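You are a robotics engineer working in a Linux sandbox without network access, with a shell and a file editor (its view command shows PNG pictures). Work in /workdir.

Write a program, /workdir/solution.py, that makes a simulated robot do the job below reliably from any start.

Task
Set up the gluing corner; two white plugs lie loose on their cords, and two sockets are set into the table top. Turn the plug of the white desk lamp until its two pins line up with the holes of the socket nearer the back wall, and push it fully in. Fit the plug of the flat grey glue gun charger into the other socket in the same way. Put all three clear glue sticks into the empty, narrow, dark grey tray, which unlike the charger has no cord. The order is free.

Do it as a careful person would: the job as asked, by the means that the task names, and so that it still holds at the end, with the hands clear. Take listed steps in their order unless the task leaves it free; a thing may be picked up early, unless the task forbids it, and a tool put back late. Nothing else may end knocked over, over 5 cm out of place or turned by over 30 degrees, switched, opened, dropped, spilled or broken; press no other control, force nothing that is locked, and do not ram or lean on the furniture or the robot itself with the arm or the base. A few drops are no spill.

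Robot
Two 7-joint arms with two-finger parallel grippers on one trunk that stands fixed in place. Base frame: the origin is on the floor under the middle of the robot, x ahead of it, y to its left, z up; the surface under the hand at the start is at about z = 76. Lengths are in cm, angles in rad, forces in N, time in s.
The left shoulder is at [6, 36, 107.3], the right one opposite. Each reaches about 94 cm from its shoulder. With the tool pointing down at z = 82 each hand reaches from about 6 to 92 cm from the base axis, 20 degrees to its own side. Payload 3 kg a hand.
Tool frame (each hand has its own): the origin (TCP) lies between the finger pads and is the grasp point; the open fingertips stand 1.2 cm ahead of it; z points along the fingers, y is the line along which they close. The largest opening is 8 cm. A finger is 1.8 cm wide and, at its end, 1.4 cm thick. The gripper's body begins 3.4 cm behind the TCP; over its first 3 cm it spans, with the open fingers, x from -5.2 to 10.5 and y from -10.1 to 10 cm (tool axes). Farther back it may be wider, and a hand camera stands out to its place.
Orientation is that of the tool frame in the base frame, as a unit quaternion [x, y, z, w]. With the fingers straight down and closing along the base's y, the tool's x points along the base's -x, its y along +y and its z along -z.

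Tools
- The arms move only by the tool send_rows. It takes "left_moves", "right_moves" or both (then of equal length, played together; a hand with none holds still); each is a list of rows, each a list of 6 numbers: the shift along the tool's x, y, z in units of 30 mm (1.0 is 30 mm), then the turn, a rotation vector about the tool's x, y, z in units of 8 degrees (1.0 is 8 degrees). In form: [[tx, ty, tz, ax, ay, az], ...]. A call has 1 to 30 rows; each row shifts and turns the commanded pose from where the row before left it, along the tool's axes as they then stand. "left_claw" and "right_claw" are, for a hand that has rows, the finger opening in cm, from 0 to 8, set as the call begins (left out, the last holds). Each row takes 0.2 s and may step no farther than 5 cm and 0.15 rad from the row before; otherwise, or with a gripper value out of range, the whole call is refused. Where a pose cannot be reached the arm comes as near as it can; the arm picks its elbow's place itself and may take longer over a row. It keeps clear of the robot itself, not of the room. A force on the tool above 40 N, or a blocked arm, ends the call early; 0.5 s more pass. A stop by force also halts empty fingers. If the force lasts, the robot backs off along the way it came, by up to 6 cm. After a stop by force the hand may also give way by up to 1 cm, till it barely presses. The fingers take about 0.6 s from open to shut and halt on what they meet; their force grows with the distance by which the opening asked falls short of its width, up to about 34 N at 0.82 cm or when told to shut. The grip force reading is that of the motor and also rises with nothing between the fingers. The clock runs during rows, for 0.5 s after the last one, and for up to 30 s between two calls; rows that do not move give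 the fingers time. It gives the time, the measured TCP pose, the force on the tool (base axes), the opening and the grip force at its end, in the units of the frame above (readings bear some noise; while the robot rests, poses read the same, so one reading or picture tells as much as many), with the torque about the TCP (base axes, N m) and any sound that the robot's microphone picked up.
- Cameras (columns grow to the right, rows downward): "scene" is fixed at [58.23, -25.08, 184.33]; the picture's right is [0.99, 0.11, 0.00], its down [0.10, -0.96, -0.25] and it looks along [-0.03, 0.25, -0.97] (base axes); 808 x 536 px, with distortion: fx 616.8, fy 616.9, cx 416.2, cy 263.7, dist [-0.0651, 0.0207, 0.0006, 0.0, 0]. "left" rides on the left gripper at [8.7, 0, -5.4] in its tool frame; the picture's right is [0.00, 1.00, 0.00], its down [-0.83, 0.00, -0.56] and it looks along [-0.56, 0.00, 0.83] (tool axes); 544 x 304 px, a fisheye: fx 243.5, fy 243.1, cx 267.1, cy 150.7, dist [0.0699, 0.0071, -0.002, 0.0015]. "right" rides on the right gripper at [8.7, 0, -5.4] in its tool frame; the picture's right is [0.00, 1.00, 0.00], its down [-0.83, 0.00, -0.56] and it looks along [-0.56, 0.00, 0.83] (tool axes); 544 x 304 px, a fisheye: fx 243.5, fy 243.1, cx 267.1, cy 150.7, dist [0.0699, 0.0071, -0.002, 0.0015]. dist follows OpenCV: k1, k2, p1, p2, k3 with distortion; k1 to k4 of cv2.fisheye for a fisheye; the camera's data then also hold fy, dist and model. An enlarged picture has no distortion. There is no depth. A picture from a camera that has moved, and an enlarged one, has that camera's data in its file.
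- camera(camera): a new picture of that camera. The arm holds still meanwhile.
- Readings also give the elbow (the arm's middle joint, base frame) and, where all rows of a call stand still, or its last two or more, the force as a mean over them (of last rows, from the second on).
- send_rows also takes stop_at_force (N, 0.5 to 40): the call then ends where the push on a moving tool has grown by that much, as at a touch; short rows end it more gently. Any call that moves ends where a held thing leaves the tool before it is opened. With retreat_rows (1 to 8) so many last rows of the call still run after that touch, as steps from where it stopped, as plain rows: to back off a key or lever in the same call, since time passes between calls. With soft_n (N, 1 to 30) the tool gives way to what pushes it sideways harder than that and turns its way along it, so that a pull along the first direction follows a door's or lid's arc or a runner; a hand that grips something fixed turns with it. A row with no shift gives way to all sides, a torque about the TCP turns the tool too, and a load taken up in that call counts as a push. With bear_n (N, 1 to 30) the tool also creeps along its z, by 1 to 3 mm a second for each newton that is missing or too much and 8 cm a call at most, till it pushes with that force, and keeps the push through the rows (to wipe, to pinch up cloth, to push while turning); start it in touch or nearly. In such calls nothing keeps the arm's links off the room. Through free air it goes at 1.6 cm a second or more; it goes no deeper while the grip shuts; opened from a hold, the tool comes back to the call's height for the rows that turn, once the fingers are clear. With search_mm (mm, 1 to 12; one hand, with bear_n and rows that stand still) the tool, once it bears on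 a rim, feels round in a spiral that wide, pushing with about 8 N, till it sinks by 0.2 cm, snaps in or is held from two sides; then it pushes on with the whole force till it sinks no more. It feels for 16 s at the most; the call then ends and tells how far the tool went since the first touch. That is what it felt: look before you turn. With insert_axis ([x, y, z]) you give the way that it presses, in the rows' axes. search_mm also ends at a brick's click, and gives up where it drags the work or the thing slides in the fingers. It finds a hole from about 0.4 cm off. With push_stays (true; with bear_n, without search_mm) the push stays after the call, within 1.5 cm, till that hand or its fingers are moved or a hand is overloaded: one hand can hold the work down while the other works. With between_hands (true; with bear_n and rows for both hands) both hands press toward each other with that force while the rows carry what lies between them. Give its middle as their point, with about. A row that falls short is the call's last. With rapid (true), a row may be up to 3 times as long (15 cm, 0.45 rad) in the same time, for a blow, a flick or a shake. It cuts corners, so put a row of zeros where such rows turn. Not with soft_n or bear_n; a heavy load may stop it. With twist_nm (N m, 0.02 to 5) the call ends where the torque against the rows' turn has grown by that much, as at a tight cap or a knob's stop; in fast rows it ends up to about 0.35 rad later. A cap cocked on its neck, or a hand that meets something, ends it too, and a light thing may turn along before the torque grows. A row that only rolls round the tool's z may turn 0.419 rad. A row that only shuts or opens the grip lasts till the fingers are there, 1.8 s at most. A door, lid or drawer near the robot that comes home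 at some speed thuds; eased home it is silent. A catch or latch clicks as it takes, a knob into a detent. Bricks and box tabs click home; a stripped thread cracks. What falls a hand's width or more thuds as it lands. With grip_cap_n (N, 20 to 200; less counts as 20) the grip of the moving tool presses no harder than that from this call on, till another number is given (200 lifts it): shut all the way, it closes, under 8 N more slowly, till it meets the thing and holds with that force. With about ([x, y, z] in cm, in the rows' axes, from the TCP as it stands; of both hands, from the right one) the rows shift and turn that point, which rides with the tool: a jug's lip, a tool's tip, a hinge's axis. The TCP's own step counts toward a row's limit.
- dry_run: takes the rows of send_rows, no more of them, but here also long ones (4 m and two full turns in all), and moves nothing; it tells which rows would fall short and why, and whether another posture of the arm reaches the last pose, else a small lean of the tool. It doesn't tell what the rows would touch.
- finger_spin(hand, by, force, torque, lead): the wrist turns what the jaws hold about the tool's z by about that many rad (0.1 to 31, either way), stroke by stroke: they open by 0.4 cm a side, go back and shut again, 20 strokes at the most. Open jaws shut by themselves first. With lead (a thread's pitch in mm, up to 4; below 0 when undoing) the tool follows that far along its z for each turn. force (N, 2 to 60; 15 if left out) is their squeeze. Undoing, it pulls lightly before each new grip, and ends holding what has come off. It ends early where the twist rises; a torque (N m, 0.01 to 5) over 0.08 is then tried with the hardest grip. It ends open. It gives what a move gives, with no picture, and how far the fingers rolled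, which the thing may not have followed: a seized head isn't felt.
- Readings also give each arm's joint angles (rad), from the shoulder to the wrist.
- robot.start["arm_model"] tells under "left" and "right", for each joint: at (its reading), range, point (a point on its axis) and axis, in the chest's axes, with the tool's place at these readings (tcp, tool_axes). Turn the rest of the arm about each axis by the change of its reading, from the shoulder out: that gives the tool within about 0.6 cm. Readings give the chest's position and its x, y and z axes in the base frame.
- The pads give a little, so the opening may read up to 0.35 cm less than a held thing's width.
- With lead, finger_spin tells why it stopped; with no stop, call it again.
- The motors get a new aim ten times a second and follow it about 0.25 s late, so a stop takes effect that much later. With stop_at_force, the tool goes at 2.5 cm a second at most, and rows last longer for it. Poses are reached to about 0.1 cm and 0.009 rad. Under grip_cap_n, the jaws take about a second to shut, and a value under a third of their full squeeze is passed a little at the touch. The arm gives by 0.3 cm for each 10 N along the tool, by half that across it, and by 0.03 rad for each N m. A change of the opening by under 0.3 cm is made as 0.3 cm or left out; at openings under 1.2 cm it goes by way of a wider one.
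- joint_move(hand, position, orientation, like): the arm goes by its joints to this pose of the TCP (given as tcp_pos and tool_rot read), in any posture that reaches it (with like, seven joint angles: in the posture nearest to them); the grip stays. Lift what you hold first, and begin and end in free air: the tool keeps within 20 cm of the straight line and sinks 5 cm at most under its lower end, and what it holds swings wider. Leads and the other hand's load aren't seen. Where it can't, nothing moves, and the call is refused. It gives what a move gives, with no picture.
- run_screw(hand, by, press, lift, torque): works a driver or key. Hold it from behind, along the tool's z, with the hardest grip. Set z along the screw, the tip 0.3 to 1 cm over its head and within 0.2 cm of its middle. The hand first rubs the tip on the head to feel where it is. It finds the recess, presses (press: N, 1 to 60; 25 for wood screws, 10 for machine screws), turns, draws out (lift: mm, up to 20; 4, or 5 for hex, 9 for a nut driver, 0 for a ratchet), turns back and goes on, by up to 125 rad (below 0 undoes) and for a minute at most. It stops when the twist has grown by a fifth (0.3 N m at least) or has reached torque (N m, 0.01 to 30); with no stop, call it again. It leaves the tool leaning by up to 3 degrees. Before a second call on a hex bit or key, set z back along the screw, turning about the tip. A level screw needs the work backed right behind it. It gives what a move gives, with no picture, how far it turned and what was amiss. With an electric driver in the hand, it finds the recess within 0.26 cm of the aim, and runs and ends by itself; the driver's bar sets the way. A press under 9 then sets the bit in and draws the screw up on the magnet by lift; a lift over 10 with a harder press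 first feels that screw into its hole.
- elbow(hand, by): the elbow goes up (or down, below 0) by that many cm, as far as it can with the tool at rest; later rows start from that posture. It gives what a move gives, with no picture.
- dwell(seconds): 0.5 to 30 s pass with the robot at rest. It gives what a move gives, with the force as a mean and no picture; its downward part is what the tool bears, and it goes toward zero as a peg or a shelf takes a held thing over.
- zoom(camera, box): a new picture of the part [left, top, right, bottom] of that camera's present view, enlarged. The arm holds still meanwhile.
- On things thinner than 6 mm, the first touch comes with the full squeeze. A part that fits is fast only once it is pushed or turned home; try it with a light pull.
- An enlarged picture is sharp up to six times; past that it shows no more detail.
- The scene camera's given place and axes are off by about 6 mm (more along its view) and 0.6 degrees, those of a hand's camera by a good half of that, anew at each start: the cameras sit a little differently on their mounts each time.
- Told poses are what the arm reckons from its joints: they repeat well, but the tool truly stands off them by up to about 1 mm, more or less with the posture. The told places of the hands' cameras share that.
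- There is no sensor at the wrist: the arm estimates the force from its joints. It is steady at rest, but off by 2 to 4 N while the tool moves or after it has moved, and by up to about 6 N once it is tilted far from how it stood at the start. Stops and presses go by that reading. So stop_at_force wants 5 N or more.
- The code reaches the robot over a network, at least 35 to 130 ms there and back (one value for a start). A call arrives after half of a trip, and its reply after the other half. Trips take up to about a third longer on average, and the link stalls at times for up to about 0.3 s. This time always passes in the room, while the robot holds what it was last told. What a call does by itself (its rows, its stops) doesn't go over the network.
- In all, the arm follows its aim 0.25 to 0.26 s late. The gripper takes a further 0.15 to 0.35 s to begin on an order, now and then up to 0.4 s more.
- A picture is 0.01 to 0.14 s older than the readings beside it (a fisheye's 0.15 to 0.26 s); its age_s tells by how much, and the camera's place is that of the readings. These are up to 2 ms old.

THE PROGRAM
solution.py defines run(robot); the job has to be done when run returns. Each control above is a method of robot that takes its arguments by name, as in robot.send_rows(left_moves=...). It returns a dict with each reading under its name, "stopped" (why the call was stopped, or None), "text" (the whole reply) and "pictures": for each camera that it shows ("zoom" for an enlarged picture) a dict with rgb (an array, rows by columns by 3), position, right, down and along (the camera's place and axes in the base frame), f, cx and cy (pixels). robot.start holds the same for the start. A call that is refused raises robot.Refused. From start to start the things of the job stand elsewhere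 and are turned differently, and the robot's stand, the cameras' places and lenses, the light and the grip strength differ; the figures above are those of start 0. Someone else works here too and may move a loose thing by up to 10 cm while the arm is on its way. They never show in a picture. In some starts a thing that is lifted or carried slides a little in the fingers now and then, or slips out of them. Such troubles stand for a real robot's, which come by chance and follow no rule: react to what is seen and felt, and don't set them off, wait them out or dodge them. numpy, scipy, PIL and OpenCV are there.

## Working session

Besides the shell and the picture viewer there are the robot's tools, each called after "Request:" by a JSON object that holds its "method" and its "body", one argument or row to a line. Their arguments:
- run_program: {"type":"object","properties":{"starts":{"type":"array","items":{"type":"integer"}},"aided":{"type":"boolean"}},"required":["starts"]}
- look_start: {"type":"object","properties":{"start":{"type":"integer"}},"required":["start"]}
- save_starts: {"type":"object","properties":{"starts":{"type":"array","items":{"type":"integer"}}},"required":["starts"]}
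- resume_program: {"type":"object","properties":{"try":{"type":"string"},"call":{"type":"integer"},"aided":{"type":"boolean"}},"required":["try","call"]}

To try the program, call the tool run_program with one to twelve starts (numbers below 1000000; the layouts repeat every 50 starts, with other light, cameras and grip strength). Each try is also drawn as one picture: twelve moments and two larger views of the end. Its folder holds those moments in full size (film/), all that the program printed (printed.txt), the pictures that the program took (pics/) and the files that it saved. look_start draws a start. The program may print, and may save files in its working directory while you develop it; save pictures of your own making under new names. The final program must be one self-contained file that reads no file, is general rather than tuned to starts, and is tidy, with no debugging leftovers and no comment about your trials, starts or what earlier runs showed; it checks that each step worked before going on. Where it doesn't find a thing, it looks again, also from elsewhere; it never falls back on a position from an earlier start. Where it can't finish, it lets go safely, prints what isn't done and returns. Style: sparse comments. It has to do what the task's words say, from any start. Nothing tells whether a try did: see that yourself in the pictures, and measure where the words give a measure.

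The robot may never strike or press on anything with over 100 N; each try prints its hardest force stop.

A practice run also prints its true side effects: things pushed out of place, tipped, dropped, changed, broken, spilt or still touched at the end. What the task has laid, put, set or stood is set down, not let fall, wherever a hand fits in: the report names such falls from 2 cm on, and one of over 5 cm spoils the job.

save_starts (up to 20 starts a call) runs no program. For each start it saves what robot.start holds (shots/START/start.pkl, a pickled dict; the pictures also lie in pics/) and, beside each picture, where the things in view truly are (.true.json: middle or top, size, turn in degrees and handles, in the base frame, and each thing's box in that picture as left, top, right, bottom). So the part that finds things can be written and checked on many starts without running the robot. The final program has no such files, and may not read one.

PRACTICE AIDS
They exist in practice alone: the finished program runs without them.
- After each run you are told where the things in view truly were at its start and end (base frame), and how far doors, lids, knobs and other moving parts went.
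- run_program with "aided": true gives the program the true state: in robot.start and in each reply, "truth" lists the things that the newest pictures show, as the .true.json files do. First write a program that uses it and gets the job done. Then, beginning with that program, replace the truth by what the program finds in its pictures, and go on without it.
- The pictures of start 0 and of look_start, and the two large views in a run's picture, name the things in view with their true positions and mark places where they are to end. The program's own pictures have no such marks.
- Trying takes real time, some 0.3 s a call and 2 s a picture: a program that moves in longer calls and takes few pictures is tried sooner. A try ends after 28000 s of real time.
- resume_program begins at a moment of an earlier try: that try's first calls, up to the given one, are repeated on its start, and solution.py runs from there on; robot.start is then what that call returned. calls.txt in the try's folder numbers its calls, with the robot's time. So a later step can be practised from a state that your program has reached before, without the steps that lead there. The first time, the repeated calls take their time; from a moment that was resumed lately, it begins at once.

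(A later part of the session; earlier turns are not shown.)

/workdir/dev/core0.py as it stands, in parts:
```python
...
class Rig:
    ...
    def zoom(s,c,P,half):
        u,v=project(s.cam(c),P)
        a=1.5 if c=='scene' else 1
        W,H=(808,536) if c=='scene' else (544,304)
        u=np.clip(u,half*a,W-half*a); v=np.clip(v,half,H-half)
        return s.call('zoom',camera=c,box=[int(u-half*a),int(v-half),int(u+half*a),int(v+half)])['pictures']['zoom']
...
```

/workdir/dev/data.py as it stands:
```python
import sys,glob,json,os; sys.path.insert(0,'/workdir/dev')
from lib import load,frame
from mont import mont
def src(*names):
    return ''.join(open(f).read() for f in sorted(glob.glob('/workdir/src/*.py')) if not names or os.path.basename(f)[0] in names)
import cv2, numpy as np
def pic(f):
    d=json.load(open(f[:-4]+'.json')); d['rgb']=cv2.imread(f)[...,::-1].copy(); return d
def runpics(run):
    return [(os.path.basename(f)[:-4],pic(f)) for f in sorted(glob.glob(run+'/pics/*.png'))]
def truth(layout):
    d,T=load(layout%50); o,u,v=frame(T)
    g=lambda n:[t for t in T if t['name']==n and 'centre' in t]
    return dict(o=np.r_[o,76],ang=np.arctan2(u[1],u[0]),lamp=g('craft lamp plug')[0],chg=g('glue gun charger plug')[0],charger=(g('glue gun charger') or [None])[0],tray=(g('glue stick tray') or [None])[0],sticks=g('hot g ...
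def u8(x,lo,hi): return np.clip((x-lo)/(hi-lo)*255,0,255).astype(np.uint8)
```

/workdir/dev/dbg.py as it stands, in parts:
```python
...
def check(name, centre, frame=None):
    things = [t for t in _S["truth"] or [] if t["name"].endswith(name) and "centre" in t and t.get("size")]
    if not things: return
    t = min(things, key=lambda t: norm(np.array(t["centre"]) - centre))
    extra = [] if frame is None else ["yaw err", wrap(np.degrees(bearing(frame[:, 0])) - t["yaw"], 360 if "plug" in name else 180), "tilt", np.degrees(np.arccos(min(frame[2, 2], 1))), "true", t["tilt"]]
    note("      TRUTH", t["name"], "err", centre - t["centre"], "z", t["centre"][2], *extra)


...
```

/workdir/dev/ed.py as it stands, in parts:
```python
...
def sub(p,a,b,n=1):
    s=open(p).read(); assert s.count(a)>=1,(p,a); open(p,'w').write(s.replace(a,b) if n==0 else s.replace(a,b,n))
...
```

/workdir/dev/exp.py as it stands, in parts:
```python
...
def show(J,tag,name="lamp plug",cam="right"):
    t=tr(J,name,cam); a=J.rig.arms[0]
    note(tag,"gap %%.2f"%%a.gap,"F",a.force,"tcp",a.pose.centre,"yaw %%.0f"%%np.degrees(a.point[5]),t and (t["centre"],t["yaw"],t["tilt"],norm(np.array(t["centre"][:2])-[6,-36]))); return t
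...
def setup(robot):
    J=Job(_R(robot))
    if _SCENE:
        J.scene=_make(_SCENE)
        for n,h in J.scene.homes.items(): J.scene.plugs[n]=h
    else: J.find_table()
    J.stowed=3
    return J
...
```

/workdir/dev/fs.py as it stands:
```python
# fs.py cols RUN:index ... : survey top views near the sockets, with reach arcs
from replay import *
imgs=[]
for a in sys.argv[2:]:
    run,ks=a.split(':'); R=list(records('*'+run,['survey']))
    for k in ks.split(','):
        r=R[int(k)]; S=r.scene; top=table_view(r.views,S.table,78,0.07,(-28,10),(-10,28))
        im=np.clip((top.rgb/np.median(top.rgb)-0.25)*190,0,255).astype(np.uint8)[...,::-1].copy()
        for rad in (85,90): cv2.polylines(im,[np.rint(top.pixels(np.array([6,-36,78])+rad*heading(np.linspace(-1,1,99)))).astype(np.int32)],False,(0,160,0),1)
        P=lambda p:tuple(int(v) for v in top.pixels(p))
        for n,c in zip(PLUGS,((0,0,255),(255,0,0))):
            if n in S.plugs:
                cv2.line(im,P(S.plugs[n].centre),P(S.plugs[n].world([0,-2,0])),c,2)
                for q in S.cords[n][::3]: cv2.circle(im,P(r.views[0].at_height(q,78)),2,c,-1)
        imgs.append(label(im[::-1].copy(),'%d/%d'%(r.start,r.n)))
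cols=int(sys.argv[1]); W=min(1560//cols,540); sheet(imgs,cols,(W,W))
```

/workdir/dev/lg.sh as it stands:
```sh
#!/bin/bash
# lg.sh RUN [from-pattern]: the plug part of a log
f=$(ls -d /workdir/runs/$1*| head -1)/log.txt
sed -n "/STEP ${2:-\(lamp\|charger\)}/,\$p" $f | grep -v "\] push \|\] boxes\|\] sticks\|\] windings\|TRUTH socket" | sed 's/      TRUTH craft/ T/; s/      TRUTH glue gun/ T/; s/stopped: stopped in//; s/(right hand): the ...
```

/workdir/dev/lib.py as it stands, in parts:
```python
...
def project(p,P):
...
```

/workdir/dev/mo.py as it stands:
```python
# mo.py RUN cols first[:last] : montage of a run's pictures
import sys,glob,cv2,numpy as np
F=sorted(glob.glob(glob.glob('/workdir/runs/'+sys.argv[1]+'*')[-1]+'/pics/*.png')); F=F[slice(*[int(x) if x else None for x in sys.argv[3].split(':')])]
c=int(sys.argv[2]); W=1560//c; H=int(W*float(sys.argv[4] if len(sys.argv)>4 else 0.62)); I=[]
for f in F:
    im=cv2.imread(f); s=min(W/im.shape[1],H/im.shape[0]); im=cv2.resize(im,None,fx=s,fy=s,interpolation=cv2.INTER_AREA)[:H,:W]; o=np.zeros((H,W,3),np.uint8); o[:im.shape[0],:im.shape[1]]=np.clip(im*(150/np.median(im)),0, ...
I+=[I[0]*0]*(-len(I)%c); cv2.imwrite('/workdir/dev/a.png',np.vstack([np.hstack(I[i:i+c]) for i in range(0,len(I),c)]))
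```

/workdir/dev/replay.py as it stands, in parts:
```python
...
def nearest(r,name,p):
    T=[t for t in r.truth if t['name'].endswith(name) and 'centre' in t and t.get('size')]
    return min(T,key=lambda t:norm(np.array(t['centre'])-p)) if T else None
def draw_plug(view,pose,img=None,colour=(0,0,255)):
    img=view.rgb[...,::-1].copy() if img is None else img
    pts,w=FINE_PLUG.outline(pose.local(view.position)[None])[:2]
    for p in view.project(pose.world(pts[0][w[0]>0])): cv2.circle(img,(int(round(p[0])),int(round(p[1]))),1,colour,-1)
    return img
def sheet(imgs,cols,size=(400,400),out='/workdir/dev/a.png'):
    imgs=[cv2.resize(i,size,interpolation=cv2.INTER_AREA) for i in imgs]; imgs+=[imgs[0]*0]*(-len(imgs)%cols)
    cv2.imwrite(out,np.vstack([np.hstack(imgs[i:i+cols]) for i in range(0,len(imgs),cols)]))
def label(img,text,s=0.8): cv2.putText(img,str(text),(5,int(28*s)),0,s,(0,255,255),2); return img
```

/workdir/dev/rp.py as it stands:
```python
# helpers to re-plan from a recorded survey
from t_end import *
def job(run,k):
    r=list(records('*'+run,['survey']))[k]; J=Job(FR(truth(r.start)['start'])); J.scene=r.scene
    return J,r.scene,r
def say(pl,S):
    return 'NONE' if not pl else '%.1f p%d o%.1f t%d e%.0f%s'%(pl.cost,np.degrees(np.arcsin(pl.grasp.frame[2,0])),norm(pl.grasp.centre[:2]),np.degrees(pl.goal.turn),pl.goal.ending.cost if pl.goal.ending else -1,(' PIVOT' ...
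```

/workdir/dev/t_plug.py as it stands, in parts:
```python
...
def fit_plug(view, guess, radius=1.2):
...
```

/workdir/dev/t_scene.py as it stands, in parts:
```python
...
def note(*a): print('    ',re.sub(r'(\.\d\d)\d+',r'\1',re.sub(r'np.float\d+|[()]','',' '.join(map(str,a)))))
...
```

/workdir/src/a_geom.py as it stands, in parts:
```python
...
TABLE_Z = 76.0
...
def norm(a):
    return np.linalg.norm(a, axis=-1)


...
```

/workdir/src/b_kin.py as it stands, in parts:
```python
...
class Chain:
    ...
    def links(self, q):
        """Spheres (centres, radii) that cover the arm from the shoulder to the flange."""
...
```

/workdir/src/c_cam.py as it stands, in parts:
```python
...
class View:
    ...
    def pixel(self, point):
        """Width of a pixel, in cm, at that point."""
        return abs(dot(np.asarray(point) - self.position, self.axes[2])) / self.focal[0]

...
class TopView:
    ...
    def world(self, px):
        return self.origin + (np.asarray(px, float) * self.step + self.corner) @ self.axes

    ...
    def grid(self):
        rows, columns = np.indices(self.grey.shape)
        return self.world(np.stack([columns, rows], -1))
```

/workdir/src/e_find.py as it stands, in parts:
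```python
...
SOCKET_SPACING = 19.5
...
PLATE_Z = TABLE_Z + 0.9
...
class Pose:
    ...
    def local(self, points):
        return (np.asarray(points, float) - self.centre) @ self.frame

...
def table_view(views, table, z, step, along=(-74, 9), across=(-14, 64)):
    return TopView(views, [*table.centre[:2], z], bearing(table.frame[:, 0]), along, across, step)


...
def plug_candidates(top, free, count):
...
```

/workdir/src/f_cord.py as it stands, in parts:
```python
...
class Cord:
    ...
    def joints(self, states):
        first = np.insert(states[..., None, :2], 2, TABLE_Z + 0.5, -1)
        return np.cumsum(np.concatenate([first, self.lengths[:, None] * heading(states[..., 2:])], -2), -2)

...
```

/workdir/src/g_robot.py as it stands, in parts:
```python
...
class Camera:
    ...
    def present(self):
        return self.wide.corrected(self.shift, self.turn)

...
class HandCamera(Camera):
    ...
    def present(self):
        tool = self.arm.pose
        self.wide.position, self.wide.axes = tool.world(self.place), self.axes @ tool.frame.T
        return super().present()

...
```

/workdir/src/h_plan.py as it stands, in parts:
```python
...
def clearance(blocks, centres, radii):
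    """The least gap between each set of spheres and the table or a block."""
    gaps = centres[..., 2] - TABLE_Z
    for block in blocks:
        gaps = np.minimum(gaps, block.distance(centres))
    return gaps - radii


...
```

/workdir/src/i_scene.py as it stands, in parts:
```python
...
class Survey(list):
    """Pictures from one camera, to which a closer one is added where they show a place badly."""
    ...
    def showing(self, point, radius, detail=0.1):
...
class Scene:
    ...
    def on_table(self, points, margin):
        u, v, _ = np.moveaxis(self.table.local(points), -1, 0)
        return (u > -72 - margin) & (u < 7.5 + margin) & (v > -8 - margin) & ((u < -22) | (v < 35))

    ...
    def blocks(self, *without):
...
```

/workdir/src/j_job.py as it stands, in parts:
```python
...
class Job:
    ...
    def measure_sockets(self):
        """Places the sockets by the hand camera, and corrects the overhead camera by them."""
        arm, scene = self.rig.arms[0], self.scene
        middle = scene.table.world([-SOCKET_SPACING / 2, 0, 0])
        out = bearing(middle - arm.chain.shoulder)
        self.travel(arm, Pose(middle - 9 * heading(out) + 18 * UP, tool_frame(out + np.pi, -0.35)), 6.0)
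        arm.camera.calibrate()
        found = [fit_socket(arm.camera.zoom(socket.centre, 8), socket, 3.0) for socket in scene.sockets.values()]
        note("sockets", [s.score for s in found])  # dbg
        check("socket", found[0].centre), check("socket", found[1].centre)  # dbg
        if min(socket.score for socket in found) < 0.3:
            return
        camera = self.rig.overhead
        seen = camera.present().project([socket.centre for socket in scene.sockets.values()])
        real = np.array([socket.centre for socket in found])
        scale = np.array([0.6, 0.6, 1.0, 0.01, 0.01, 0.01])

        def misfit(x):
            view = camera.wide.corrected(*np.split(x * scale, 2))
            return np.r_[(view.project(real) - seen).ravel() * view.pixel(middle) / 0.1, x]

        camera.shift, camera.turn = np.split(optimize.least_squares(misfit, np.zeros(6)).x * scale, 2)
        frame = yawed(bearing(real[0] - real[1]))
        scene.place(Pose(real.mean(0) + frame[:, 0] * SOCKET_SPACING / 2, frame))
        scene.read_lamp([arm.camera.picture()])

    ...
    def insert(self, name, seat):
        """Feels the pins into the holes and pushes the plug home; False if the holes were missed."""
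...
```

View /workdir/dev/a.png

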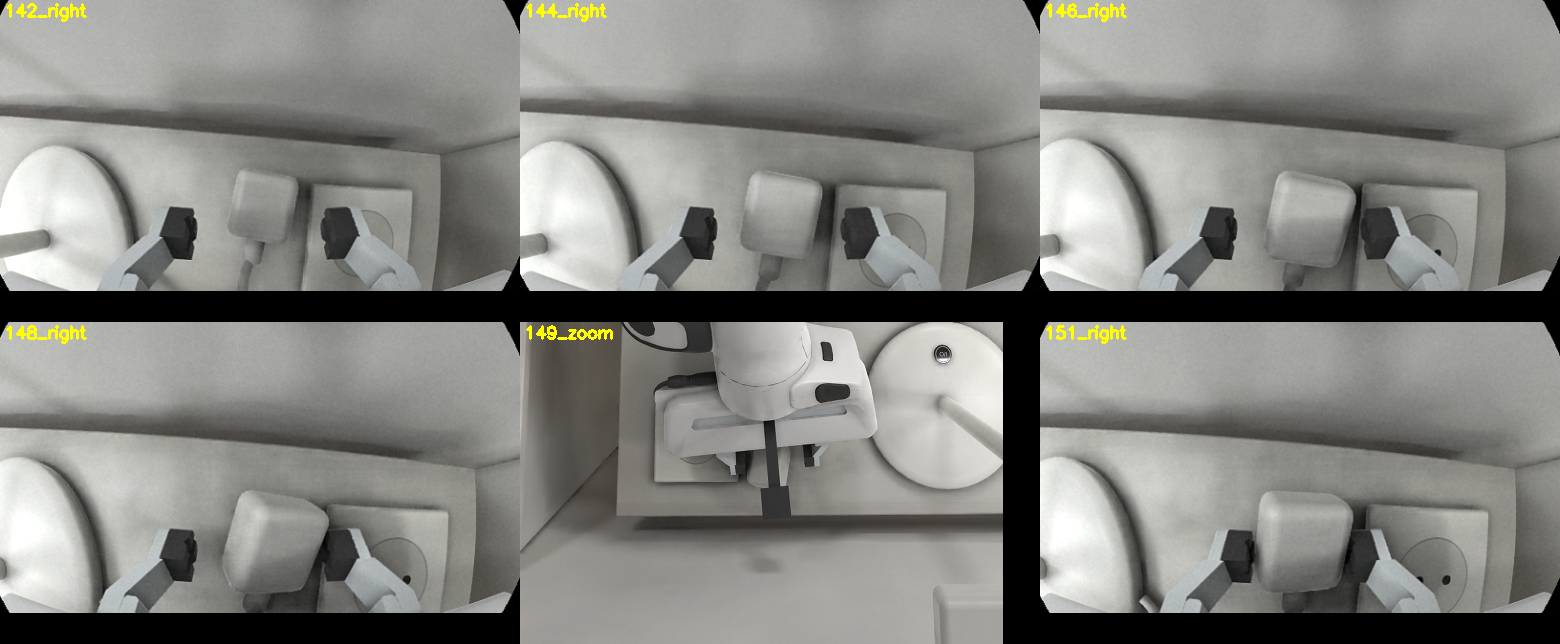

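```bash
cd /workdir && for d in runs/02[2-5]*; do echo "$(basename $d) $(grep -m1 'calibrate right' $d/log.txt | cut -d' ' -f5-) | $(grep 'TRUTH socket' $d/log.txt | sed 's/.*err \[\([^ ]* [^ ]*\).*/(\1)/' | tr '\n' ' ')"; done; sed -n 100,128p src/e_find.py; sed -n 11,14p src/e_find.py
```

```text
022_start443 [-0.21 0.04 -0.12] [-0.02 -0.14 0.26] 0.79 | (0.36 0.14) (0.13 0.03) 
023_start301 [-0.06 0.51 -0.10] [-0.31 -0.23 -0.04] 0.72 | (0.32 -0.02) (0.24 0.08) (-0.07 0.02) 
023_start302 [-0.08 0.24 0.79] [-0.16 -0.18 -0.13] 0.75 | (0.24 0.01) (0.04 0.04) (0.03 -0.13) 
023_start303 [-0.35 -0.08 0.50] [-0.27 -0.25 0.02] 0.73 | (0.13 0.00) (0.09 0.00) (0.16 -0.16) (-0.05 0.14) 
023_start304 [-0.27 0.09 0.51] [-0.13 0.05 -0.00] 0.73 | (-0.38 0.00) (-0.25 -0.09) (-0.20 0.07) (-0.22 -0.04) 
023_start305 [-0.25 -0.15 -0.32] [-0.13 -0.17 -0.18] 0.79 | (0.42 0.10) (0.06 -0.02) (-0.13 0.04) (-0.07 -0.08) (0.00 0.00) (-0.05 -0.03) (-0.04 0.03) (-0.10 -0.04) (0.01 0.16) 
023_start306 [0.03 0.30 -0.19] [-0.24 -0.03 -0.22] 0.74 | (0.16 0.18) (0.02 0.25) (-0.23 0.07) 
023_start307 [0.27 -0.16 0.01] [-0.26 -0.08 -0.24] 0.75 | (0.47 -0.02) (0.19 0.02) (-0.03 0.02) (-0.13 0.23) 
023_start309 [0.12 0.08 0.42] [-0.34 -0.16 -0.20] 0.73 | (0.40 0.04) (0.09 0.16) (0.06 -0.02) 
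023_start320 [0.09 0.12 -0.08] [-0.12 -0.01 -0.06] 0.73 | (0.14 0.11) (0.10 0.05) (-0.14 -0.09) (-0.00 0.02) (0.05 0.22) (0.15 0.02) (-0.08 0.03) (-0.07 -0.05) (0.06 0.04) 
023_start327 [0.13 0.11 -0.20] [-0.27 -0.07 0.28] 0.77 | (0.13 -0.11) (0.08 0.04) (-0.11 0.05) (-0.06 0.10) 
023_start332 [0.26 0.12 0.38] [-0.20 -0.01 -0.29] 0.74 | (0.47 0.24) (0.18 0.01) (0.10 0.02) 
023_start348 [-0.18 0.21 -0.55] [-0.38 -0.24 -0.11] 0.71 | (0.25 -0.15) (0.06 -0.15) (-0.04 -0.07) (0.01 -0.11) 
024_start400 [0.08 0.32 -0.24] [-0.19 -0.00 -0.03] 0.75 | (0.28 0.06) (0.09 0.01) (-0.14 0.05) (-0.18 0.02) (-0.16 0.06) 
025_start408 [-0.24 0.27 0.19] [-0.27 -0.14 -0.28] 0.74 | (0.10 -0.14) (0.05 -0.04) (-0.04 0.18) 
025_start410 [-0.14 0.25 -0.01] [-0.12 -0.07 0.30] 0.72 | (0.14 -0.11) (0.05 -0.07) (-0.03 0.25) (-0.09 0.03) 
025_start412 [-0.22 0.38 -0.18] [-0.19 0.12 0.37] 0.77 | (0.55 0.04) (0.19 0.04) (-0.16 0.12) (0.20 -0.07) (-0.11 0.09) (-0.09 0.04) 
025_start413 [0.13 0.23 -0.10] [-0.12 0.11 -0.22] 0.73 | (0.23 -0.12) (0.07 -0.10) (-0.18 -0.00) (-0.18 0.04) 
025_start414 [-0.23 0.14 -0.03] [-0.15 -0.06 -0.05] 0.72 | (0.45 -0.04) (0.18 -0.06) (-0.10 0.03) (-0.08 0.23) 
025_start418 [0.02 0.12 0.32] [-0.08 0.08 -0.09] 0.76 | (-0.03 -0.05) (-0.05 -0.01) (-0.15 -0.02) 
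025_start419 [-0.14 0.03 0.02] [-0.36 -0.02 0.12] 0.72 | (0.34 -0.17) (0.11 0.00) (0.08 -0.13) (-0.03 0.01) 
025_start424 [-0.06 -0.04 0.06] [-0.27 0.01 0.04] 0.76 | (0.51 -0.04) (0.17 0.02) (-0.07 0.14) (0.10 -0.09) 
025_start429 [-0.41 0.06 -0.73] [-0.27 0.08 0.22] 0.75 | (0.95 0.09) (0.28 0.04) (-0.20 0.18) (0.13 0.02) (-0.02 0.11) 
025_start446 [-0.08 -0.18 -0.12] [-0.35 0.16 0.56] 0.74 | (0.08 0.03) (0.01 -0.00) (-0.10 -0.04) (0.15 0.08) 
025_start447 [-0.11 -0.03 -0.03] [-0.18 0.04 0.42] 0.76 | (0.02 0.04) (0.04 0.06) (0.00 -0.13) (-0.01 0.08) 
025_start449 [0.08 0.07 -0.37] [-0.13 -0.03 0.04] 0.75 | (0.46 0.02) (0.15 0.11) (-0.19 0.16) 
        maps[k] = np.sqrt(maps[k] * near)
    return peaks(top, maps, angles, 5.0, 4)


def fit_socket(view, guess, reach):
    """Refines a socket's place by its plate, its ring and its holes."""
    edge_map = EdgeMap(view, guess.centre, 6.5 + reach)
    points, normals = rectangle(PLATE_HALF - 0.05, 0.8, 0.8)
    points[:, 2] = -0.1
    round_ = heading(np.linspace(0, 2 * np.pi, 16, endpoint=False))
    points = np.concatenate([points, 2.5 * round_, *(hole + 0.28 * round_ for hole in HOLES)])
    tangents = np.cross(UP, np.concatenate([normals, round_, round_, round_]))
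    dark = cv2.GaussianBlur(edge_map.grey, (0, 0), 0.7 / edge_map.step)
    dark -= cv2.GaussianBlur(edge_map.grey, (0, 0), 0.15 / edge_map.step)

    def score(x, slack):
        turn, centre = inv(guess.frame @ yawed(x[:, 2])), guess.centre + x[:, None] * [1, 1, 0]
        holes = sample(dark, edge_map.project(centre + HOLES @ turn))
        outline = edge_map.support(centre + points @ turn, tangents @ turn, slack)
        return outline.mean(1) + 0.3 * np.tanh(holes).mean(1)

    line = np.arange(-reach, reach + 0.01, 0.2)
    x = np.array(list(itertools.product(line, line, (-0.04, 0, 0.04))))
    x = x[np.argsort(-score(x, 0.2))[:3]]
    x, _ = climb(lambda x: score(x, 0.1), x, [0.08, 0.08, 0.02])
    x, value = climb(lambda x: score(x, 0), x[:1], [0.03, 0.03, 0.01])
    return Pose(guess.centre + x[0] * [1, 1, 0], guess.frame @ yawed(x[0, 2]), value[0])


# Edges of a finger's black pad, y counted from its gripping face.
PAD_EDGES = np.array([[[0.88, 0.1, 0.93], [0.88, 0.93, 0.93]], [[0.88, 0.93, 0.73], [0.88, 0.93, -0.58]],
                      [[-0.88, 0.1, -0.58], [-0.88, 0.8, -0.58]], [[0.88, 0.8, -0.58], [-0.88, 0.8, -0.58]]])
```

```bash
cd /workdir && cat dev/ed.py && python3 - <<'E'
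import sys; sys.path.insert(0,'dev')
from ed import *
sub(J,'''        real = np.array([socket.centre for socket in found])
''','''        foot = np.r_[arm.camera.present().position[:2], PLATE_Z]
        real = np.array([socket.centre - foot for socket in found])
        real = foot + real * SOCKET_SPACING / norm(real[0] - real[1])
        check("socket", real[0]), check("socket", real[1])  # dbg
''')
E
cd dev; cat > t2.py <<'E'
from rp import *
# candidates of every survey against truth
def cands(S,views):
    top = table_view(views, S.table, TABLE_Z + 3.3, 0.12, (-62, 9), (-14, 38)); out=[]
    for guess in plug_candidates(top, S.on_table(top.grid(), 3), 7):
        V=Survey(None,views); v=V.showing(guess.centre,4); p=fit_plug(v,guess.centre,0.8,S.floor); out.append((guess,p,v))
    return out
imgs=[]
for run,k in (('025_start429',2),('025_start429',3),('025_start418',2),('023_start306',2),('023_start306',3)):
    J,S,r=job(run,k)
    for g,p,v in cands(S,r.views):
        t=nearest(r,'plug',p.centre); e=norm(p.world([0,0,-.95])-t['centre'])
        print(run,k,S.table.local(p.centre)[:2],'g %.2f fit %.2f tilt %.0f | err %.1f true tilt %d'%(g.score,p.score,np.degrees(p.tilt),e,t['tilt']))
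        if e<7:
            im=draw_plug(v,p); c=v.project(p.centre).astype(int); h=int(5/v.pixel(p.centre)); im=cv2.getRectSubPix(im,(2*h,2*h),tuple(map(float,c))); imgs.append(label(cv2.resize(im,(260,260)),'%s %.2f %.2f'%(run[-3:],g.score,p.score),.6))
sheet(imgs,6,(260,260))
E
python3 t2.py
```

```text
import os; os.chdir('/workdir')
def sub(p,a,b,n=1):
    s=open(p).read(); assert s.count(a)>=1,(p,a); open(p,'w').write(s.replace(a,b) if n==0 else s.replace(a,b,n))
def between(p,a,b,new):
    s=open(p).read(); i=s.index(a); j=s.index(b,i) if b else len(s); open(p,'w').write(s[:i]+new+s[j:])
A,B,C,D,E,F,G,H,I,J=['src/'+n+'.py' for n in 'a_geom b_kin c_cam d_fit e_find f_cord g_robot h_plan i_scene j_job'.split()]
025_start429 2 [-16.69   6.51] g 0.91 fit 0.60 tilt 4 | err 0.4 true tilt 0
025_start429 2 [-3.38  0.72] g 0.65 fit 0.32 tilt 30 | err 0.6 true tilt 33
025_start429 2 [0.88 2.74] g 0.64 fit 0.33 tilt 11 | err 5.5 true tilt 33
025_start429 2 [ 0.98 -2.02] g 0.62 fit 0.34 tilt 26 | err 5.8 true tilt 33
025_start429 2 [ 2.47 24.23] g 0.60 fit 0.22 tilt 16 | err 23.9 true tilt 33
025_start429 2 [ 4.29 18.39] g 0.56 fit 0.24 tilt 6 | err 19.3 true tilt 33
025_start429 2 [-18.53  -1.93] g 0.56 fit 0.35 tilt 25 | err 8.6 true tilt 0
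025_start429 3 [-20.29   0.24] g 0.88 fit 0.52 tilt 3 | err 1.8 true tilt 0
025_start429 3 [-3.39  0.73] g 0.65 fit 0.31 tilt 30 | err 0.7 true tilt 33
025_start429 3 [1.04 2.66] g 0.65 fit 0.34 tilt 28 | err 5.0 true tilt 33
025_start429 3 [ 0.86 -1.78] g 0.62 fit 0.34 tilt 9 | err 6.0 true tilt 33
025_start429 3 [ 2.46 24.23] g 0.59 fit 0.23 tilt 16 | err 23.9 true tilt 33
025_start429 3 [ 4.32 18.34] g 0.58 fit 0.24 tilt 4 | err 19.2 true tilt 33
025_start429 3 [-5.14 31.2 ] g 0.56 fit 0.19 tilt 21 | err 29.9 true tilt 33
025_start418 2 [-19.96  -0.75] g 0.82 fit 0.45 tilt 11 | err 2.0 true tilt 1
025_start418 2 [-19.45  13.47] g 0.80 fit 0.41 tilt 67 | err 0.6 true tilt 56
025_start418 2 [ 1.03 26.58] g 0.71 fit 0.24 tilt 7 | err 23.8 true tilt 56
025_start418 2 [ 3.84 30.95] g 0.68 fit 0.25 tilt 10 | err 28.5 true tilt 56
025_start418 2 [ 3.95 -6.71] g 0.59 fit 0.32 tilt 6 | err 24.4 true tilt 1
025_start418 2 [ 3.91 15.66] g 0.58 fit 0.20 tilt 17 | err 23.2 true tilt 56
025_start418 2 [-13.79   2.3 ] g 0.58 fit 0.29 tilt 43 | err 6.1 true tilt 1
023_start306 2 [-23.14   6.63] g 0.90 fit 0.57 tilt 4 | err 0.1 true tilt 2
023_start306 2 [-7.59  2.63] g 0.70 fit 0.46 tilt 34 | err 0.3 true tilt 39
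023_start306 2 [1.23 6.83] g 0.63 fit 0.17 tilt 14 | err 9.5 true tilt 39
023_start306 2 [-0.69 22.58] g 0.58 fit 0.16 tilt 9 | err 20.9 true tilt 39
023_start306 2 [-13.67  -0.  ] g 0.57 fit 0.18 tilt 21 | err 6.5 true tilt 39
023_start306 2 [-21.95  -0.92] g 0.56 fit 0.31 tilt 20 | err 7.2 true tilt 2
023_start306 2 [-5.04 30.78] g 0.56 fit 0.18 tilt 17 | err 28.0 true tilt 39
023_start306 3 [-19.6    0.64] g 0.87 fit 0.49 tilt 14 | err 2.0 true tilt 0
023_start306 3 [-6.62  9.42] g 0.60 fit 0.24 tilt 18 | err 7.1 true tilt 45
023_start306 3 [0.73 6.82] g 0.60 fit 0.18 tilt 15 | err 7.7 true tilt 45
023_start306 3 [-1.15 20.04] g 0.60 fit 0.17 tilt 14 | err 18.4 true tilt 45
023_start306 3 [-2.86 -0.99] g 0.60 fit 0.32 tilt 26 | err 4.5 true tilt 45
023_start306 3 [-6.08  2.23] g 0.55 fit 0.36 tilt 45 | err 0.7 true tilt 45
023_start306 3 [-5.55 30.62] g 0.55 fit 0.17 tilt 6 | err 28.1 true tilt 45
```

View /workdir/dev/a.png

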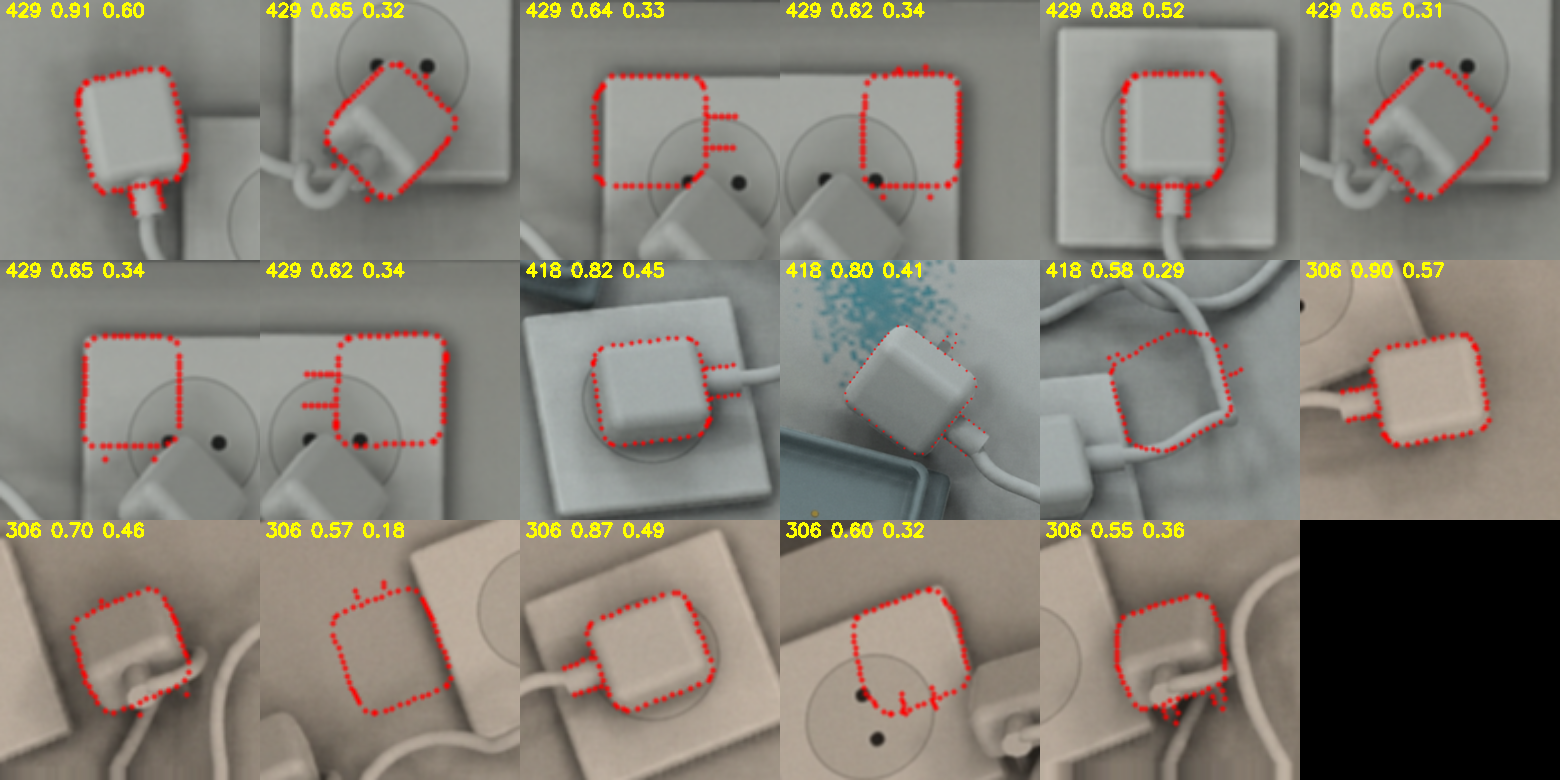

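```bash
cd /workdir && dev/lg.sh 023_start302 lamp 150 | grep -v "lamps\|charger plug\|endings" | head -14; echo; dev/lg.sh 023_start309 lamp 170 | grep -v "lamps\|charger plug" | head -24; cd dev; python3 fs.py 4 302:2,3 309:1,2
```

```text
[70 93s] STEP lamp
[70 93s] SETBACK no grasp was found
[79 93s] plugs (((-11.00 -4.00) 0.91 -13.40 2.70 21.50 17.50) ((0.00 8.00) 0.79 -4.40 -16.60 20.00 18.00))
[79 93s]  T lamp plug err [0.11 -0.02 0.08] z 78.10 yaw err -1.96 tilt 8.07 true 1
[80 93s] STEP charger
[80 93s] plan right 1.61 grasp [0.00 0.00 0.70] 10.00 skew 0.00 goal [-19.50 -0.00 1.20] turn -12.43
[80 93s] travel right [79.35 -26.68 86.84] 0.39
[82 130s] plug seen [-0.00 0.04 0.12] 0.53 2.18
[82 130s] plan right 1.08 grasp [0.00 0.00 0.70] 10.00 skew 0.00 goal [-19.50 -0.00 1.20] turn -12.12
[86 136s] held [-0.23 -0.01 0.85] was [-0.20 0.04 0.70] [-0.73 0.08 -0.43] 0.46
[88 138s] held [-0.22 0.00 0.91] was [-0.23 -0.01 0.85] [0.75 2.11 -0.36] 0.42
[88 138s] carry cost 0.00 0.33 turn -12.89
[88 138s] seat tilt 0.00 via [nan nan nan]
[90 140s] socket seen [-0.07 -0.16 0.00] -0.37 0.78

[70 104s] STEP lamp
[70 104s] endings 5.26 ((-71 5.26 5.26 [1.18 4.31]) (289 36.27 36.27 [1.18 4.31]) (109 5.76 5.76 [1.18 4.31]) (-251 22.20 22.20 [1.18 4.31]))
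[70 104s] plan right 15.80 grasp [0.71 0.71 0.40] 52.00 skew 0.00 goal [-3.61 9.28 2.24] turn 0.00
[70 104s] travel right [95.48 -38.49 86.58] 0.95
[72 130s] plug seen [-0.45 -0.20 0.02] 0.49 3.29
[72 130s]  T lamp plug err [-0.16 -0.07 0.11] z 78.10 yaw err -0.10 tilt 3.29 true 0
[72 130s] plan right 12.26 grasp [0.00 0.60 0.55] 51.00 skew -22.00 goal [0.00 0.00 1.20] turn -72.53
[76 137s] held [0.30 0.01 1.86] was [-0.04 -0.01 0.83] [-1.23 -1.84 -0.07] 0.46
[76 137s]  T lamp plug err [-0.04 0.03 -0.32] z 78.10 yaw err 0.05 tilt 5.05 true 3
[78 139s] held [0.53 0.09 1.60] was [0.30 0.01 1.86] [0.48 3.09 0.64] 0.51
[78 139s]  T lamp plug err [-0.02 -0.04 -0.04] z 80.60 yaw err 0.06 tilt 2.01 true 3
[78 139s] carry cost 0.00 1.44 turn -49.70
[78 139s] seat tilt 0.00 via [nan nan nan]
[79 145s]     row 17 (right hand): the arm was blocked (forearm on something outside); the commanded pose is now 
[79 145s]    text: the right forearm leant on something, up to 19 N
[79 145s] SETBACK the thing slipped or was held back
[80 146s]    text: the right forearm leant on something, up to 4 N
[80 146s] carry cost 1.32 1.97 turn 46.75
[81 150s]    text: the right forearm leant on something, up to 10 N
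[93 162s] plugs (((-54.00 5.00) 1.04 -196.20 -0.50 21.50 18.00) ((4.00 8.00) 0.78 -13.80 -189.70 15.00 14.00) ((3.00 13.00) 0.67 -10.30 -190.50 20.00 18.50) ((-23.00 2.00
[93 162s]  T lamp plug err [1.79 4.38 0.02] z 78.10 yaw err -43.57 tilt 15.01 true 51
[95 162s] STEP charger
[95 162s] endings 9.50 ((-162 48.23 38.27 [-41.15 12.50]) (198 45.47 42.94 [-41.15 12.50]) (18 55.68 35.68 [-32.00 21.65]) (-342 35.80 9.50 [-32.00 21.65]))
[95 162s] plan right 23.29 grasp [0.00 0.00 0.40] 0.00 skew 0.00 goal [-56.65 5.07 2.08] turn -60.00
```

View /workdir/dev/a.png

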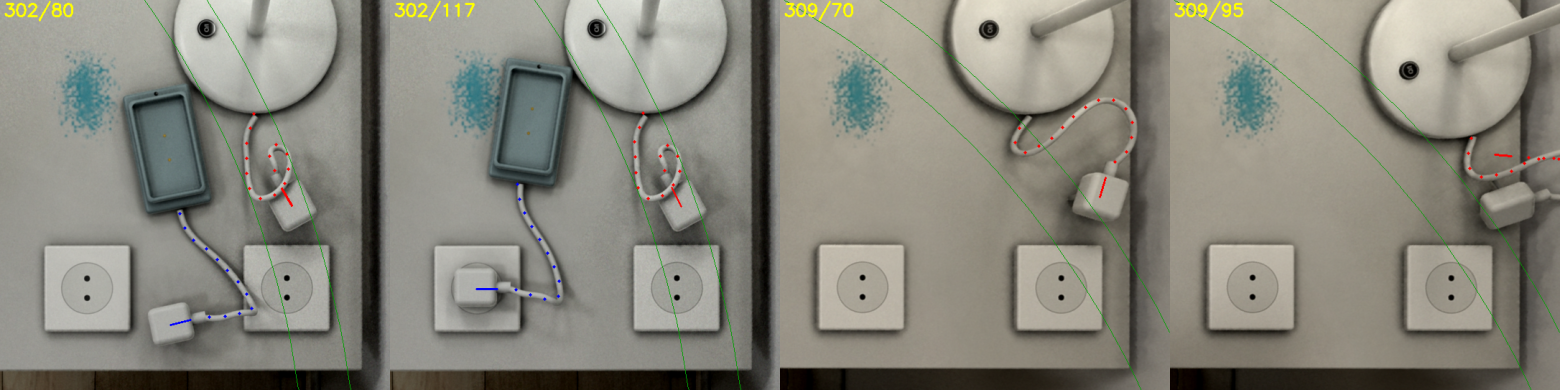

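```bash
cd /workdir && sed -n 76,86p runs/023_start309/calls.txt; grep -n "^\[\(79\|8[0-9]\|9[0-3]\) " runs/023_start309/log.txt | cut -c1-260; cat > dev/e1.py <<'E'
def run(robot):
    note(robot.start["text"])
    J=setup(robot); a=J.rig.arms[0]; S=J.scene
    t=show(J,"blocked")
    c,r=a.chain.links(a.joints[None])
    for p,q,g in zip(S.table.local(c[0]),r,clearance(S.blocks("lamp plug"),c,r)[0]): note(p,q,g)
    J.rig.overhead.zoom(c[0,9],30)
E
python3 dev/exp.py dev/e1.py 023_start309 1
```

```text
76 137.4 s zoom
77 139.4 s send_rows
78 139.6 s zoom
79 144.6 s send_rows
80 145.5 s send_rows
81 149.5 s send_rows
82 151.1 s send_rows
83 152.4 s send_rows
84 153.8 s send_rows
85 160.6 s send_rows
86 161.6 s send_rows
63:[79 145s]    stopped: stopped in row 17 (right hand): the arm was blocked (forearm on something outside); the commanded pose is now 
64:[79 145s]    text: the right forearm leant on something, up to 19 N
65:[79 145s] SETBACK the thing slipped or was held back
66:[80 146s]    text: the right forearm leant on something, up to 4 N
67:[80 146s] carry cost 1.32 1.97 turn 46.75
68:[81 150s]    text: the right forearm leant on something, up to 10 N
69:[93 162s] lamps (((-0.80 22.60 -0.90) -159 0.89) ((-39.40 -35.00 11.10) 168 0.55))
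70:[93 162s] boxes (2.00 0.63 1.42) (1.12 1.56 0.70)
71:[93 162s] plugs (((-54.00 5.00) 1.04 -196.20 -0.50 21.50 18.00) ((4.00 8.00) 0.78 -13.80 -189.70 15.00 14.00) ((3.00 13.00) 0.67 -10.30 -190.50 20.00 18.50) ((-23.00 2.00) 0.61 -63.50 -21.00 8.00 4.50))
72:[93 162s]       TRUTH craft lamp plug err [1.79 4.38 0.02] z 78.10 yaw err -43.57 tilt 15.01 true 51
73:[93 162s]       TRUTH glue gun charger plug err [0.05 -0.00 -0.03] z 78.10 yaw err -0.90 tilt 14.96 true 12
```

Request:
{"method": "resume_program", "body": {
  "try": "023_start309",
  "call": 79,
  "aided": true
}}

```text
start 309: the program ran to its end; ended at 146 s after 6 calls; force stops 0; side effects: task lamp plug is still touched; picture: runs/027_start309/film.png
truly, at the start (base frame, cm): glue gun charger plug middle [50.3, -7.0, 78.1], turned -146.0 degrees; socket middle [73.8, -31.9, 75.8], turned -129.0 degrees; craft lamp plug middle [96.1, -38.9, 78.1], turned 124.0 degrees; socket middle [88.9, -44.1, 75.8], turned -129.0 degrees; hot glue stick middle [69.6, 40.6, 76.3], turned -97.0 degrees; glue stick tray top [65.6, 5.6, 76.2], turned -51.0 degrees; hot glue stick middle [41.8, 6.8, 76.3], turned -132.0 degrees; hot glue stick middle [62.0, 23.2, 76.3], turned -5.0 degrees; glue gun charger middle [54.0, -21.0, 77.0], turned 107.0 degrees; glue gun charger cord middle [48.9, -7.4, 76.9]; glue stick tray middle [65.6, 5.6, 76.9], turned -51.0 degrees; silicone glue mat middle [87.8, 11.5, 76.1], turned -127.0 degrees; glue gun switch middle [87.4, 43.9, 89.1], slid to 0.0 (shut 0.0, open 0.7); glue gun trigger middle [86.2, 42.4, 83.6], slid to -0.0 (shut 0.0, open 0.8); polishing cloth middle [49.2, -58.6, 88.3], its own corners [[47.5, -40.3, 88.3], [31.5, -59.5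, 88.3], [50.7, -75.9, 88.3], [66.7, -56.7, 88.4]], 100% lying open; cordless glue gun middle [85.0, 41.0, 82.4], turned -129.0 degrees
truly, at the end (base frame, cm): glue gun charger plug middle [50.3, -7.0, 78.1], turned -146.0 degrees; socket middle [73.8, -31.9, 75.8], turned -129.0 degrees; craft lamp plug middle [89.0, -47.1, 82.2], turned 56.0 degrees; socket middle [88.9, -44.1, 75.8], turned -129.0 degrees; hot glue stick middle [64.4, 4.5, 76.6], turned -51.0 degrees; glue stick tray top [65.4, 5.4, 76.2], turned -51.0 degrees; hot glue stick middle [63.5, 4.1, 76.5], turned -51.0 degrees; hot glue stick middle [65.6, 5.6, 76.6], turned -51.0 degrees; craft lamp cord middle [96.1, -42.1, 80.9]; silver spray paint middle [73.3, -61.1, 95.8], turned -129.0 degrees; lamp key middle [98.4, -24.3, 78.0], slid to -0.0 (shut 0.0, open 0.2); craft lamp middle [102.9, -26.0, 95.9], turned -110.0 degrees; spray paint button middle [73.3, -61.1, 104.4], slid to -0.0 (shut 0.0, open 0.2); spray bottle middle [63.7, -71.4, 101.5], turned -129.0 degrees; polishing cloth middle [49.2, -58.6, 88.3], its own corners [[47.5, -40.3, 88.3], [31.5, -59.5, 88.3], [50.7, -75.9, 88.3], [66.7, -56.7, 88.4]], 100% lying open; spray bottle trigger middle [66.0, -68.5, 110.5], turned to -0.0 degrees (shut 0.0, open 20.0)
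truly, parts that move: glue gun switch slides from 0 (shut) to 7 (open) mm: 0 at the start, 0 to 0 on the way, 0 at the end; glue gun trigger slides from 0 (shut) to 8 (open) mm: -0 at the start, -0 to -0 on the way, -0 at the end; spray paint button slides from 0 (shut) to 2 (open) mm: -0 at the start, -0 to -0 on the way, -0 at the end; spray bottle trigger turns from 0 (shut) to 20 (open) degrees: -0 at the start, -0 to -0 on the way, -0 at the end; top craft chest drawer slides from 0 (shut) to 343 (open) mm: 0 at the start, 0 to 0 on the way, 0 at the end; lamp key slides from 0 (shut) to 2 (open) mm: -0 at the start, -0 to -0 on the way, -0 at the end
```

```bash
cd /workdir && grep -v "^left_\|^chest" runs/027_start309/log.txt | cut -c1-200; python3 dev/mo.py 027 2 -2:
```

```text
[0 0s] clock: 144.6
right_tcp_pos: [87.69, -46.2, 83.74]
right_tool_rot: [0.873, -0.264, 0.393, 0.117]
right_ft_force: [0.7, 2.2, -3.9]
right_wrist_torque: [-0.16, 0.08, 0.28]
right_finger_gap: 3.6
right_gripper_force: 41.7
right_joint angles: [0.284, 1.093, -0.59, 1.407, -0.504, 0.045, -1.885]
right_elbow: [37.21, -31.69, 115.81]
right joints allow a turn about the tool's z of: [5.061, -2.094]
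the right forearm leant on something, up to 19 N
stops so far: 1
stopped in row 17 (right hand): the arm was blocked (forearm on something outside); the commanded pose is now the measured one
[1 0s] blocked gap 3.60 F [0.66 2.21 -3.91] tcp [87.69 -46.20 83.74] yaw -34 ((89.00 -47.10 82.20) 56.00 2 83.74)
[1 0s] [-65.14 -38.84 34.77] 6.50 29.17
[1 0s] [-61.10 -33.10 38.40] 6.50 29.25
[1 0s] [-57.07 -27.36 42.03] 6.50 29.62
[1 0s] [-45.61 -26.26 41.32] 6.20 24.36
[1 0s] [-48.28 -22.82 38.85] 6.20 22.92
[1 0s] [-50.94 -19.39 36.38] 6.20 21.89
[1 0s] [-40.23 -16.19 39.41] 5.80 21.80
[1 0s] [-36.49 -15.63 36.14] 5.80 18.34
[1 0s] [-32.74 -15.08 32.88] 5.80 15.08
[1 0s] [-35.75 -12.70 25.24] 3.60 9.76
[1 0s] [-32.00 -12.15 21.98] 3.40 6.85
[1 0s] [-28.26 -11.59 18.71] 3.80 3.51
[1 0s] [-24.51 -11.04 15.44] 4.40 0.48
[1 0s] [-16.26 -12.63 18.51] 5.00 1.77
[1 0s] [-18.89 -11.61 15.67] 5.00 -0.33
[1 0s] [-21.19 -10.72 13.19] 5.00 -1.04
[1 0s] [-9.45 -3.63 15.44] 4.70 6.70
[1 0s] [-12.06 -3.86 17.77] 4.70 7.40
[1 0s] [-15.18 -4.14 20.56] 4.70 8.74
[1 0s] [-18.01 -4.39 23.08] 4.70 10.31
```

View /workdir/dev/a.png

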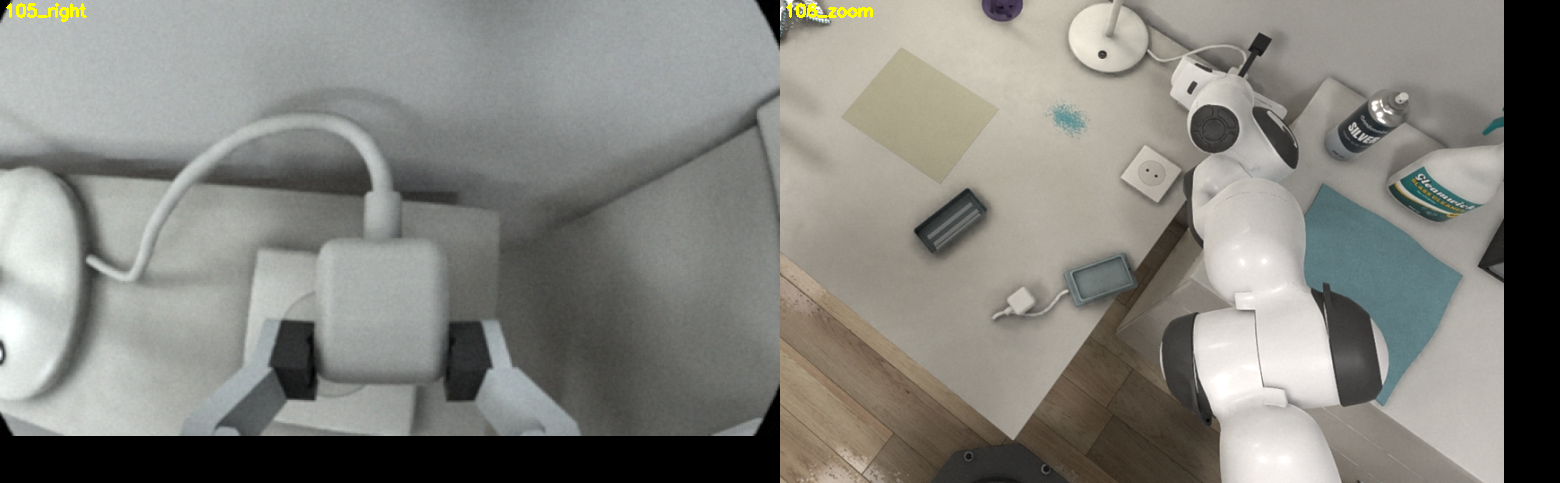

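```bash
cd /workdir && for d in runs/02[1-5]*; do echo "$(basename $d) $(grep '\] lamps' $d/log.txt | sed -n '2p;$p' | sed 's/.*lamps (((\([^ ]* [^ ]*\) [^)]*) \([^ ]*\) .*/(\1 \2)/' | tr '\n' ' ')"; done | awk '{printf "%s%s", $0, (NR%2?" | ":"\n")}'
```

```text
021_start334 (-3.00 25.40 -173) (-3.00 25.40 -175)  | 021_start335 (-3.80 25.40 -177) (-3.60 25.40 -177) 
021_start336 (-3.40 25.00 -178) (-3.40 25.20 -176)  | 021_start337 (-3.20 25.20 -177) (-3.20 25.20 -177) 
021_start338 (-3.20 25.00 179) (-3.00 25.00 179)  | 021_start339 (-3.60 25.20 -178) (-3.60 25.20 -178) 
021_start340 (-3.20 25.20 -179) (-3.20 25.20 -179)  | 021_start341 (-3.20 25.20 -180) (-3.20 25.20 179) 
021_start342 (-3.20 25.20 180) (-3.00 25.20 -178)  | 021_start343 (-3.20 25.20 -177) (-3.20 25.20 -177) 
021_start344 (-3.20 25.20 180) (-1.60 23.80 -162)  | 021_start345 (-3.20 25.20 178) (-3.20 25.20 44) 
022_start443 (-3.00 25.40 -177) (-3.20 25.20 179)  | 023_start301 (-3.00 25.00 178) (-3.00 25.00 178) 
023_start302 (-3.00 25.00 179) (-3.20 25.00 178)  | 023_start303 (-3.20 25.40 -177) (-2.20 25.00 -166) 
023_start304 (-3.40 24.80 179) (-3.20 24.80 179)  | 023_start305 (-3.20 25.60 -178) (-4.20 21.60 177) 
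023_start306 (-3.20 25.20 -176) (-3.20 25.20 -176)  | 023_start307 (-3.00 25.00 180) (-3.00 25.00 180) 
023_start309 (-3.40 25.00 179) (-0.80 22.60 -159)  | 023_start320 (-3.40 25.00 -180) (-9.20 19.00 152) 
023_start327 (-3.20 25.00 179) (-3.20 25.00 179)  | 023_start332 (-3.20 25.00 -179) (-3.20 25.00 -179) 
023_start348 (-2.40 12.60 107) (-29.60 -0.60 24)  | 024_start400 (-3.20 25.40 -177) (-3.20 25.40 -177) 
025_start408 (-3.00 24.80 179) (-3.00 24.80 179)  | 025_start410 (-3.40 25.20 -178) (-3.20 25.20 -178) 
025_start412 (-3.20 25.00 177) (-3.40 25.00 179)  | 025_start413 (-3.40 25.00 180) (-3.40 25.20 -178) 
025_start414 (-3.40 25.00 -178) (-3.40 25.00 -180)  | 025_start418 (-3.40 24.60 175) (-3.40 24.60 175) 
025_start419 (-3.00 24.80 179) (-3.00 24.80 179)  | 025_start424 (-3.20 25.20 -178) (-3.00 25.00 -178) 
025_start429 (-3.00 25.60 180) (-3.20 25.60 -178)  | 025_start446 (-3.60 25.60 -178) (-3.60 25.60 -178) 
025_start447 (-3.60 25.40 180) (-3.60 25.40 180)  | 025_start449 (-3.40 25.40 -178) (-3.40 25.40 -178) 
```

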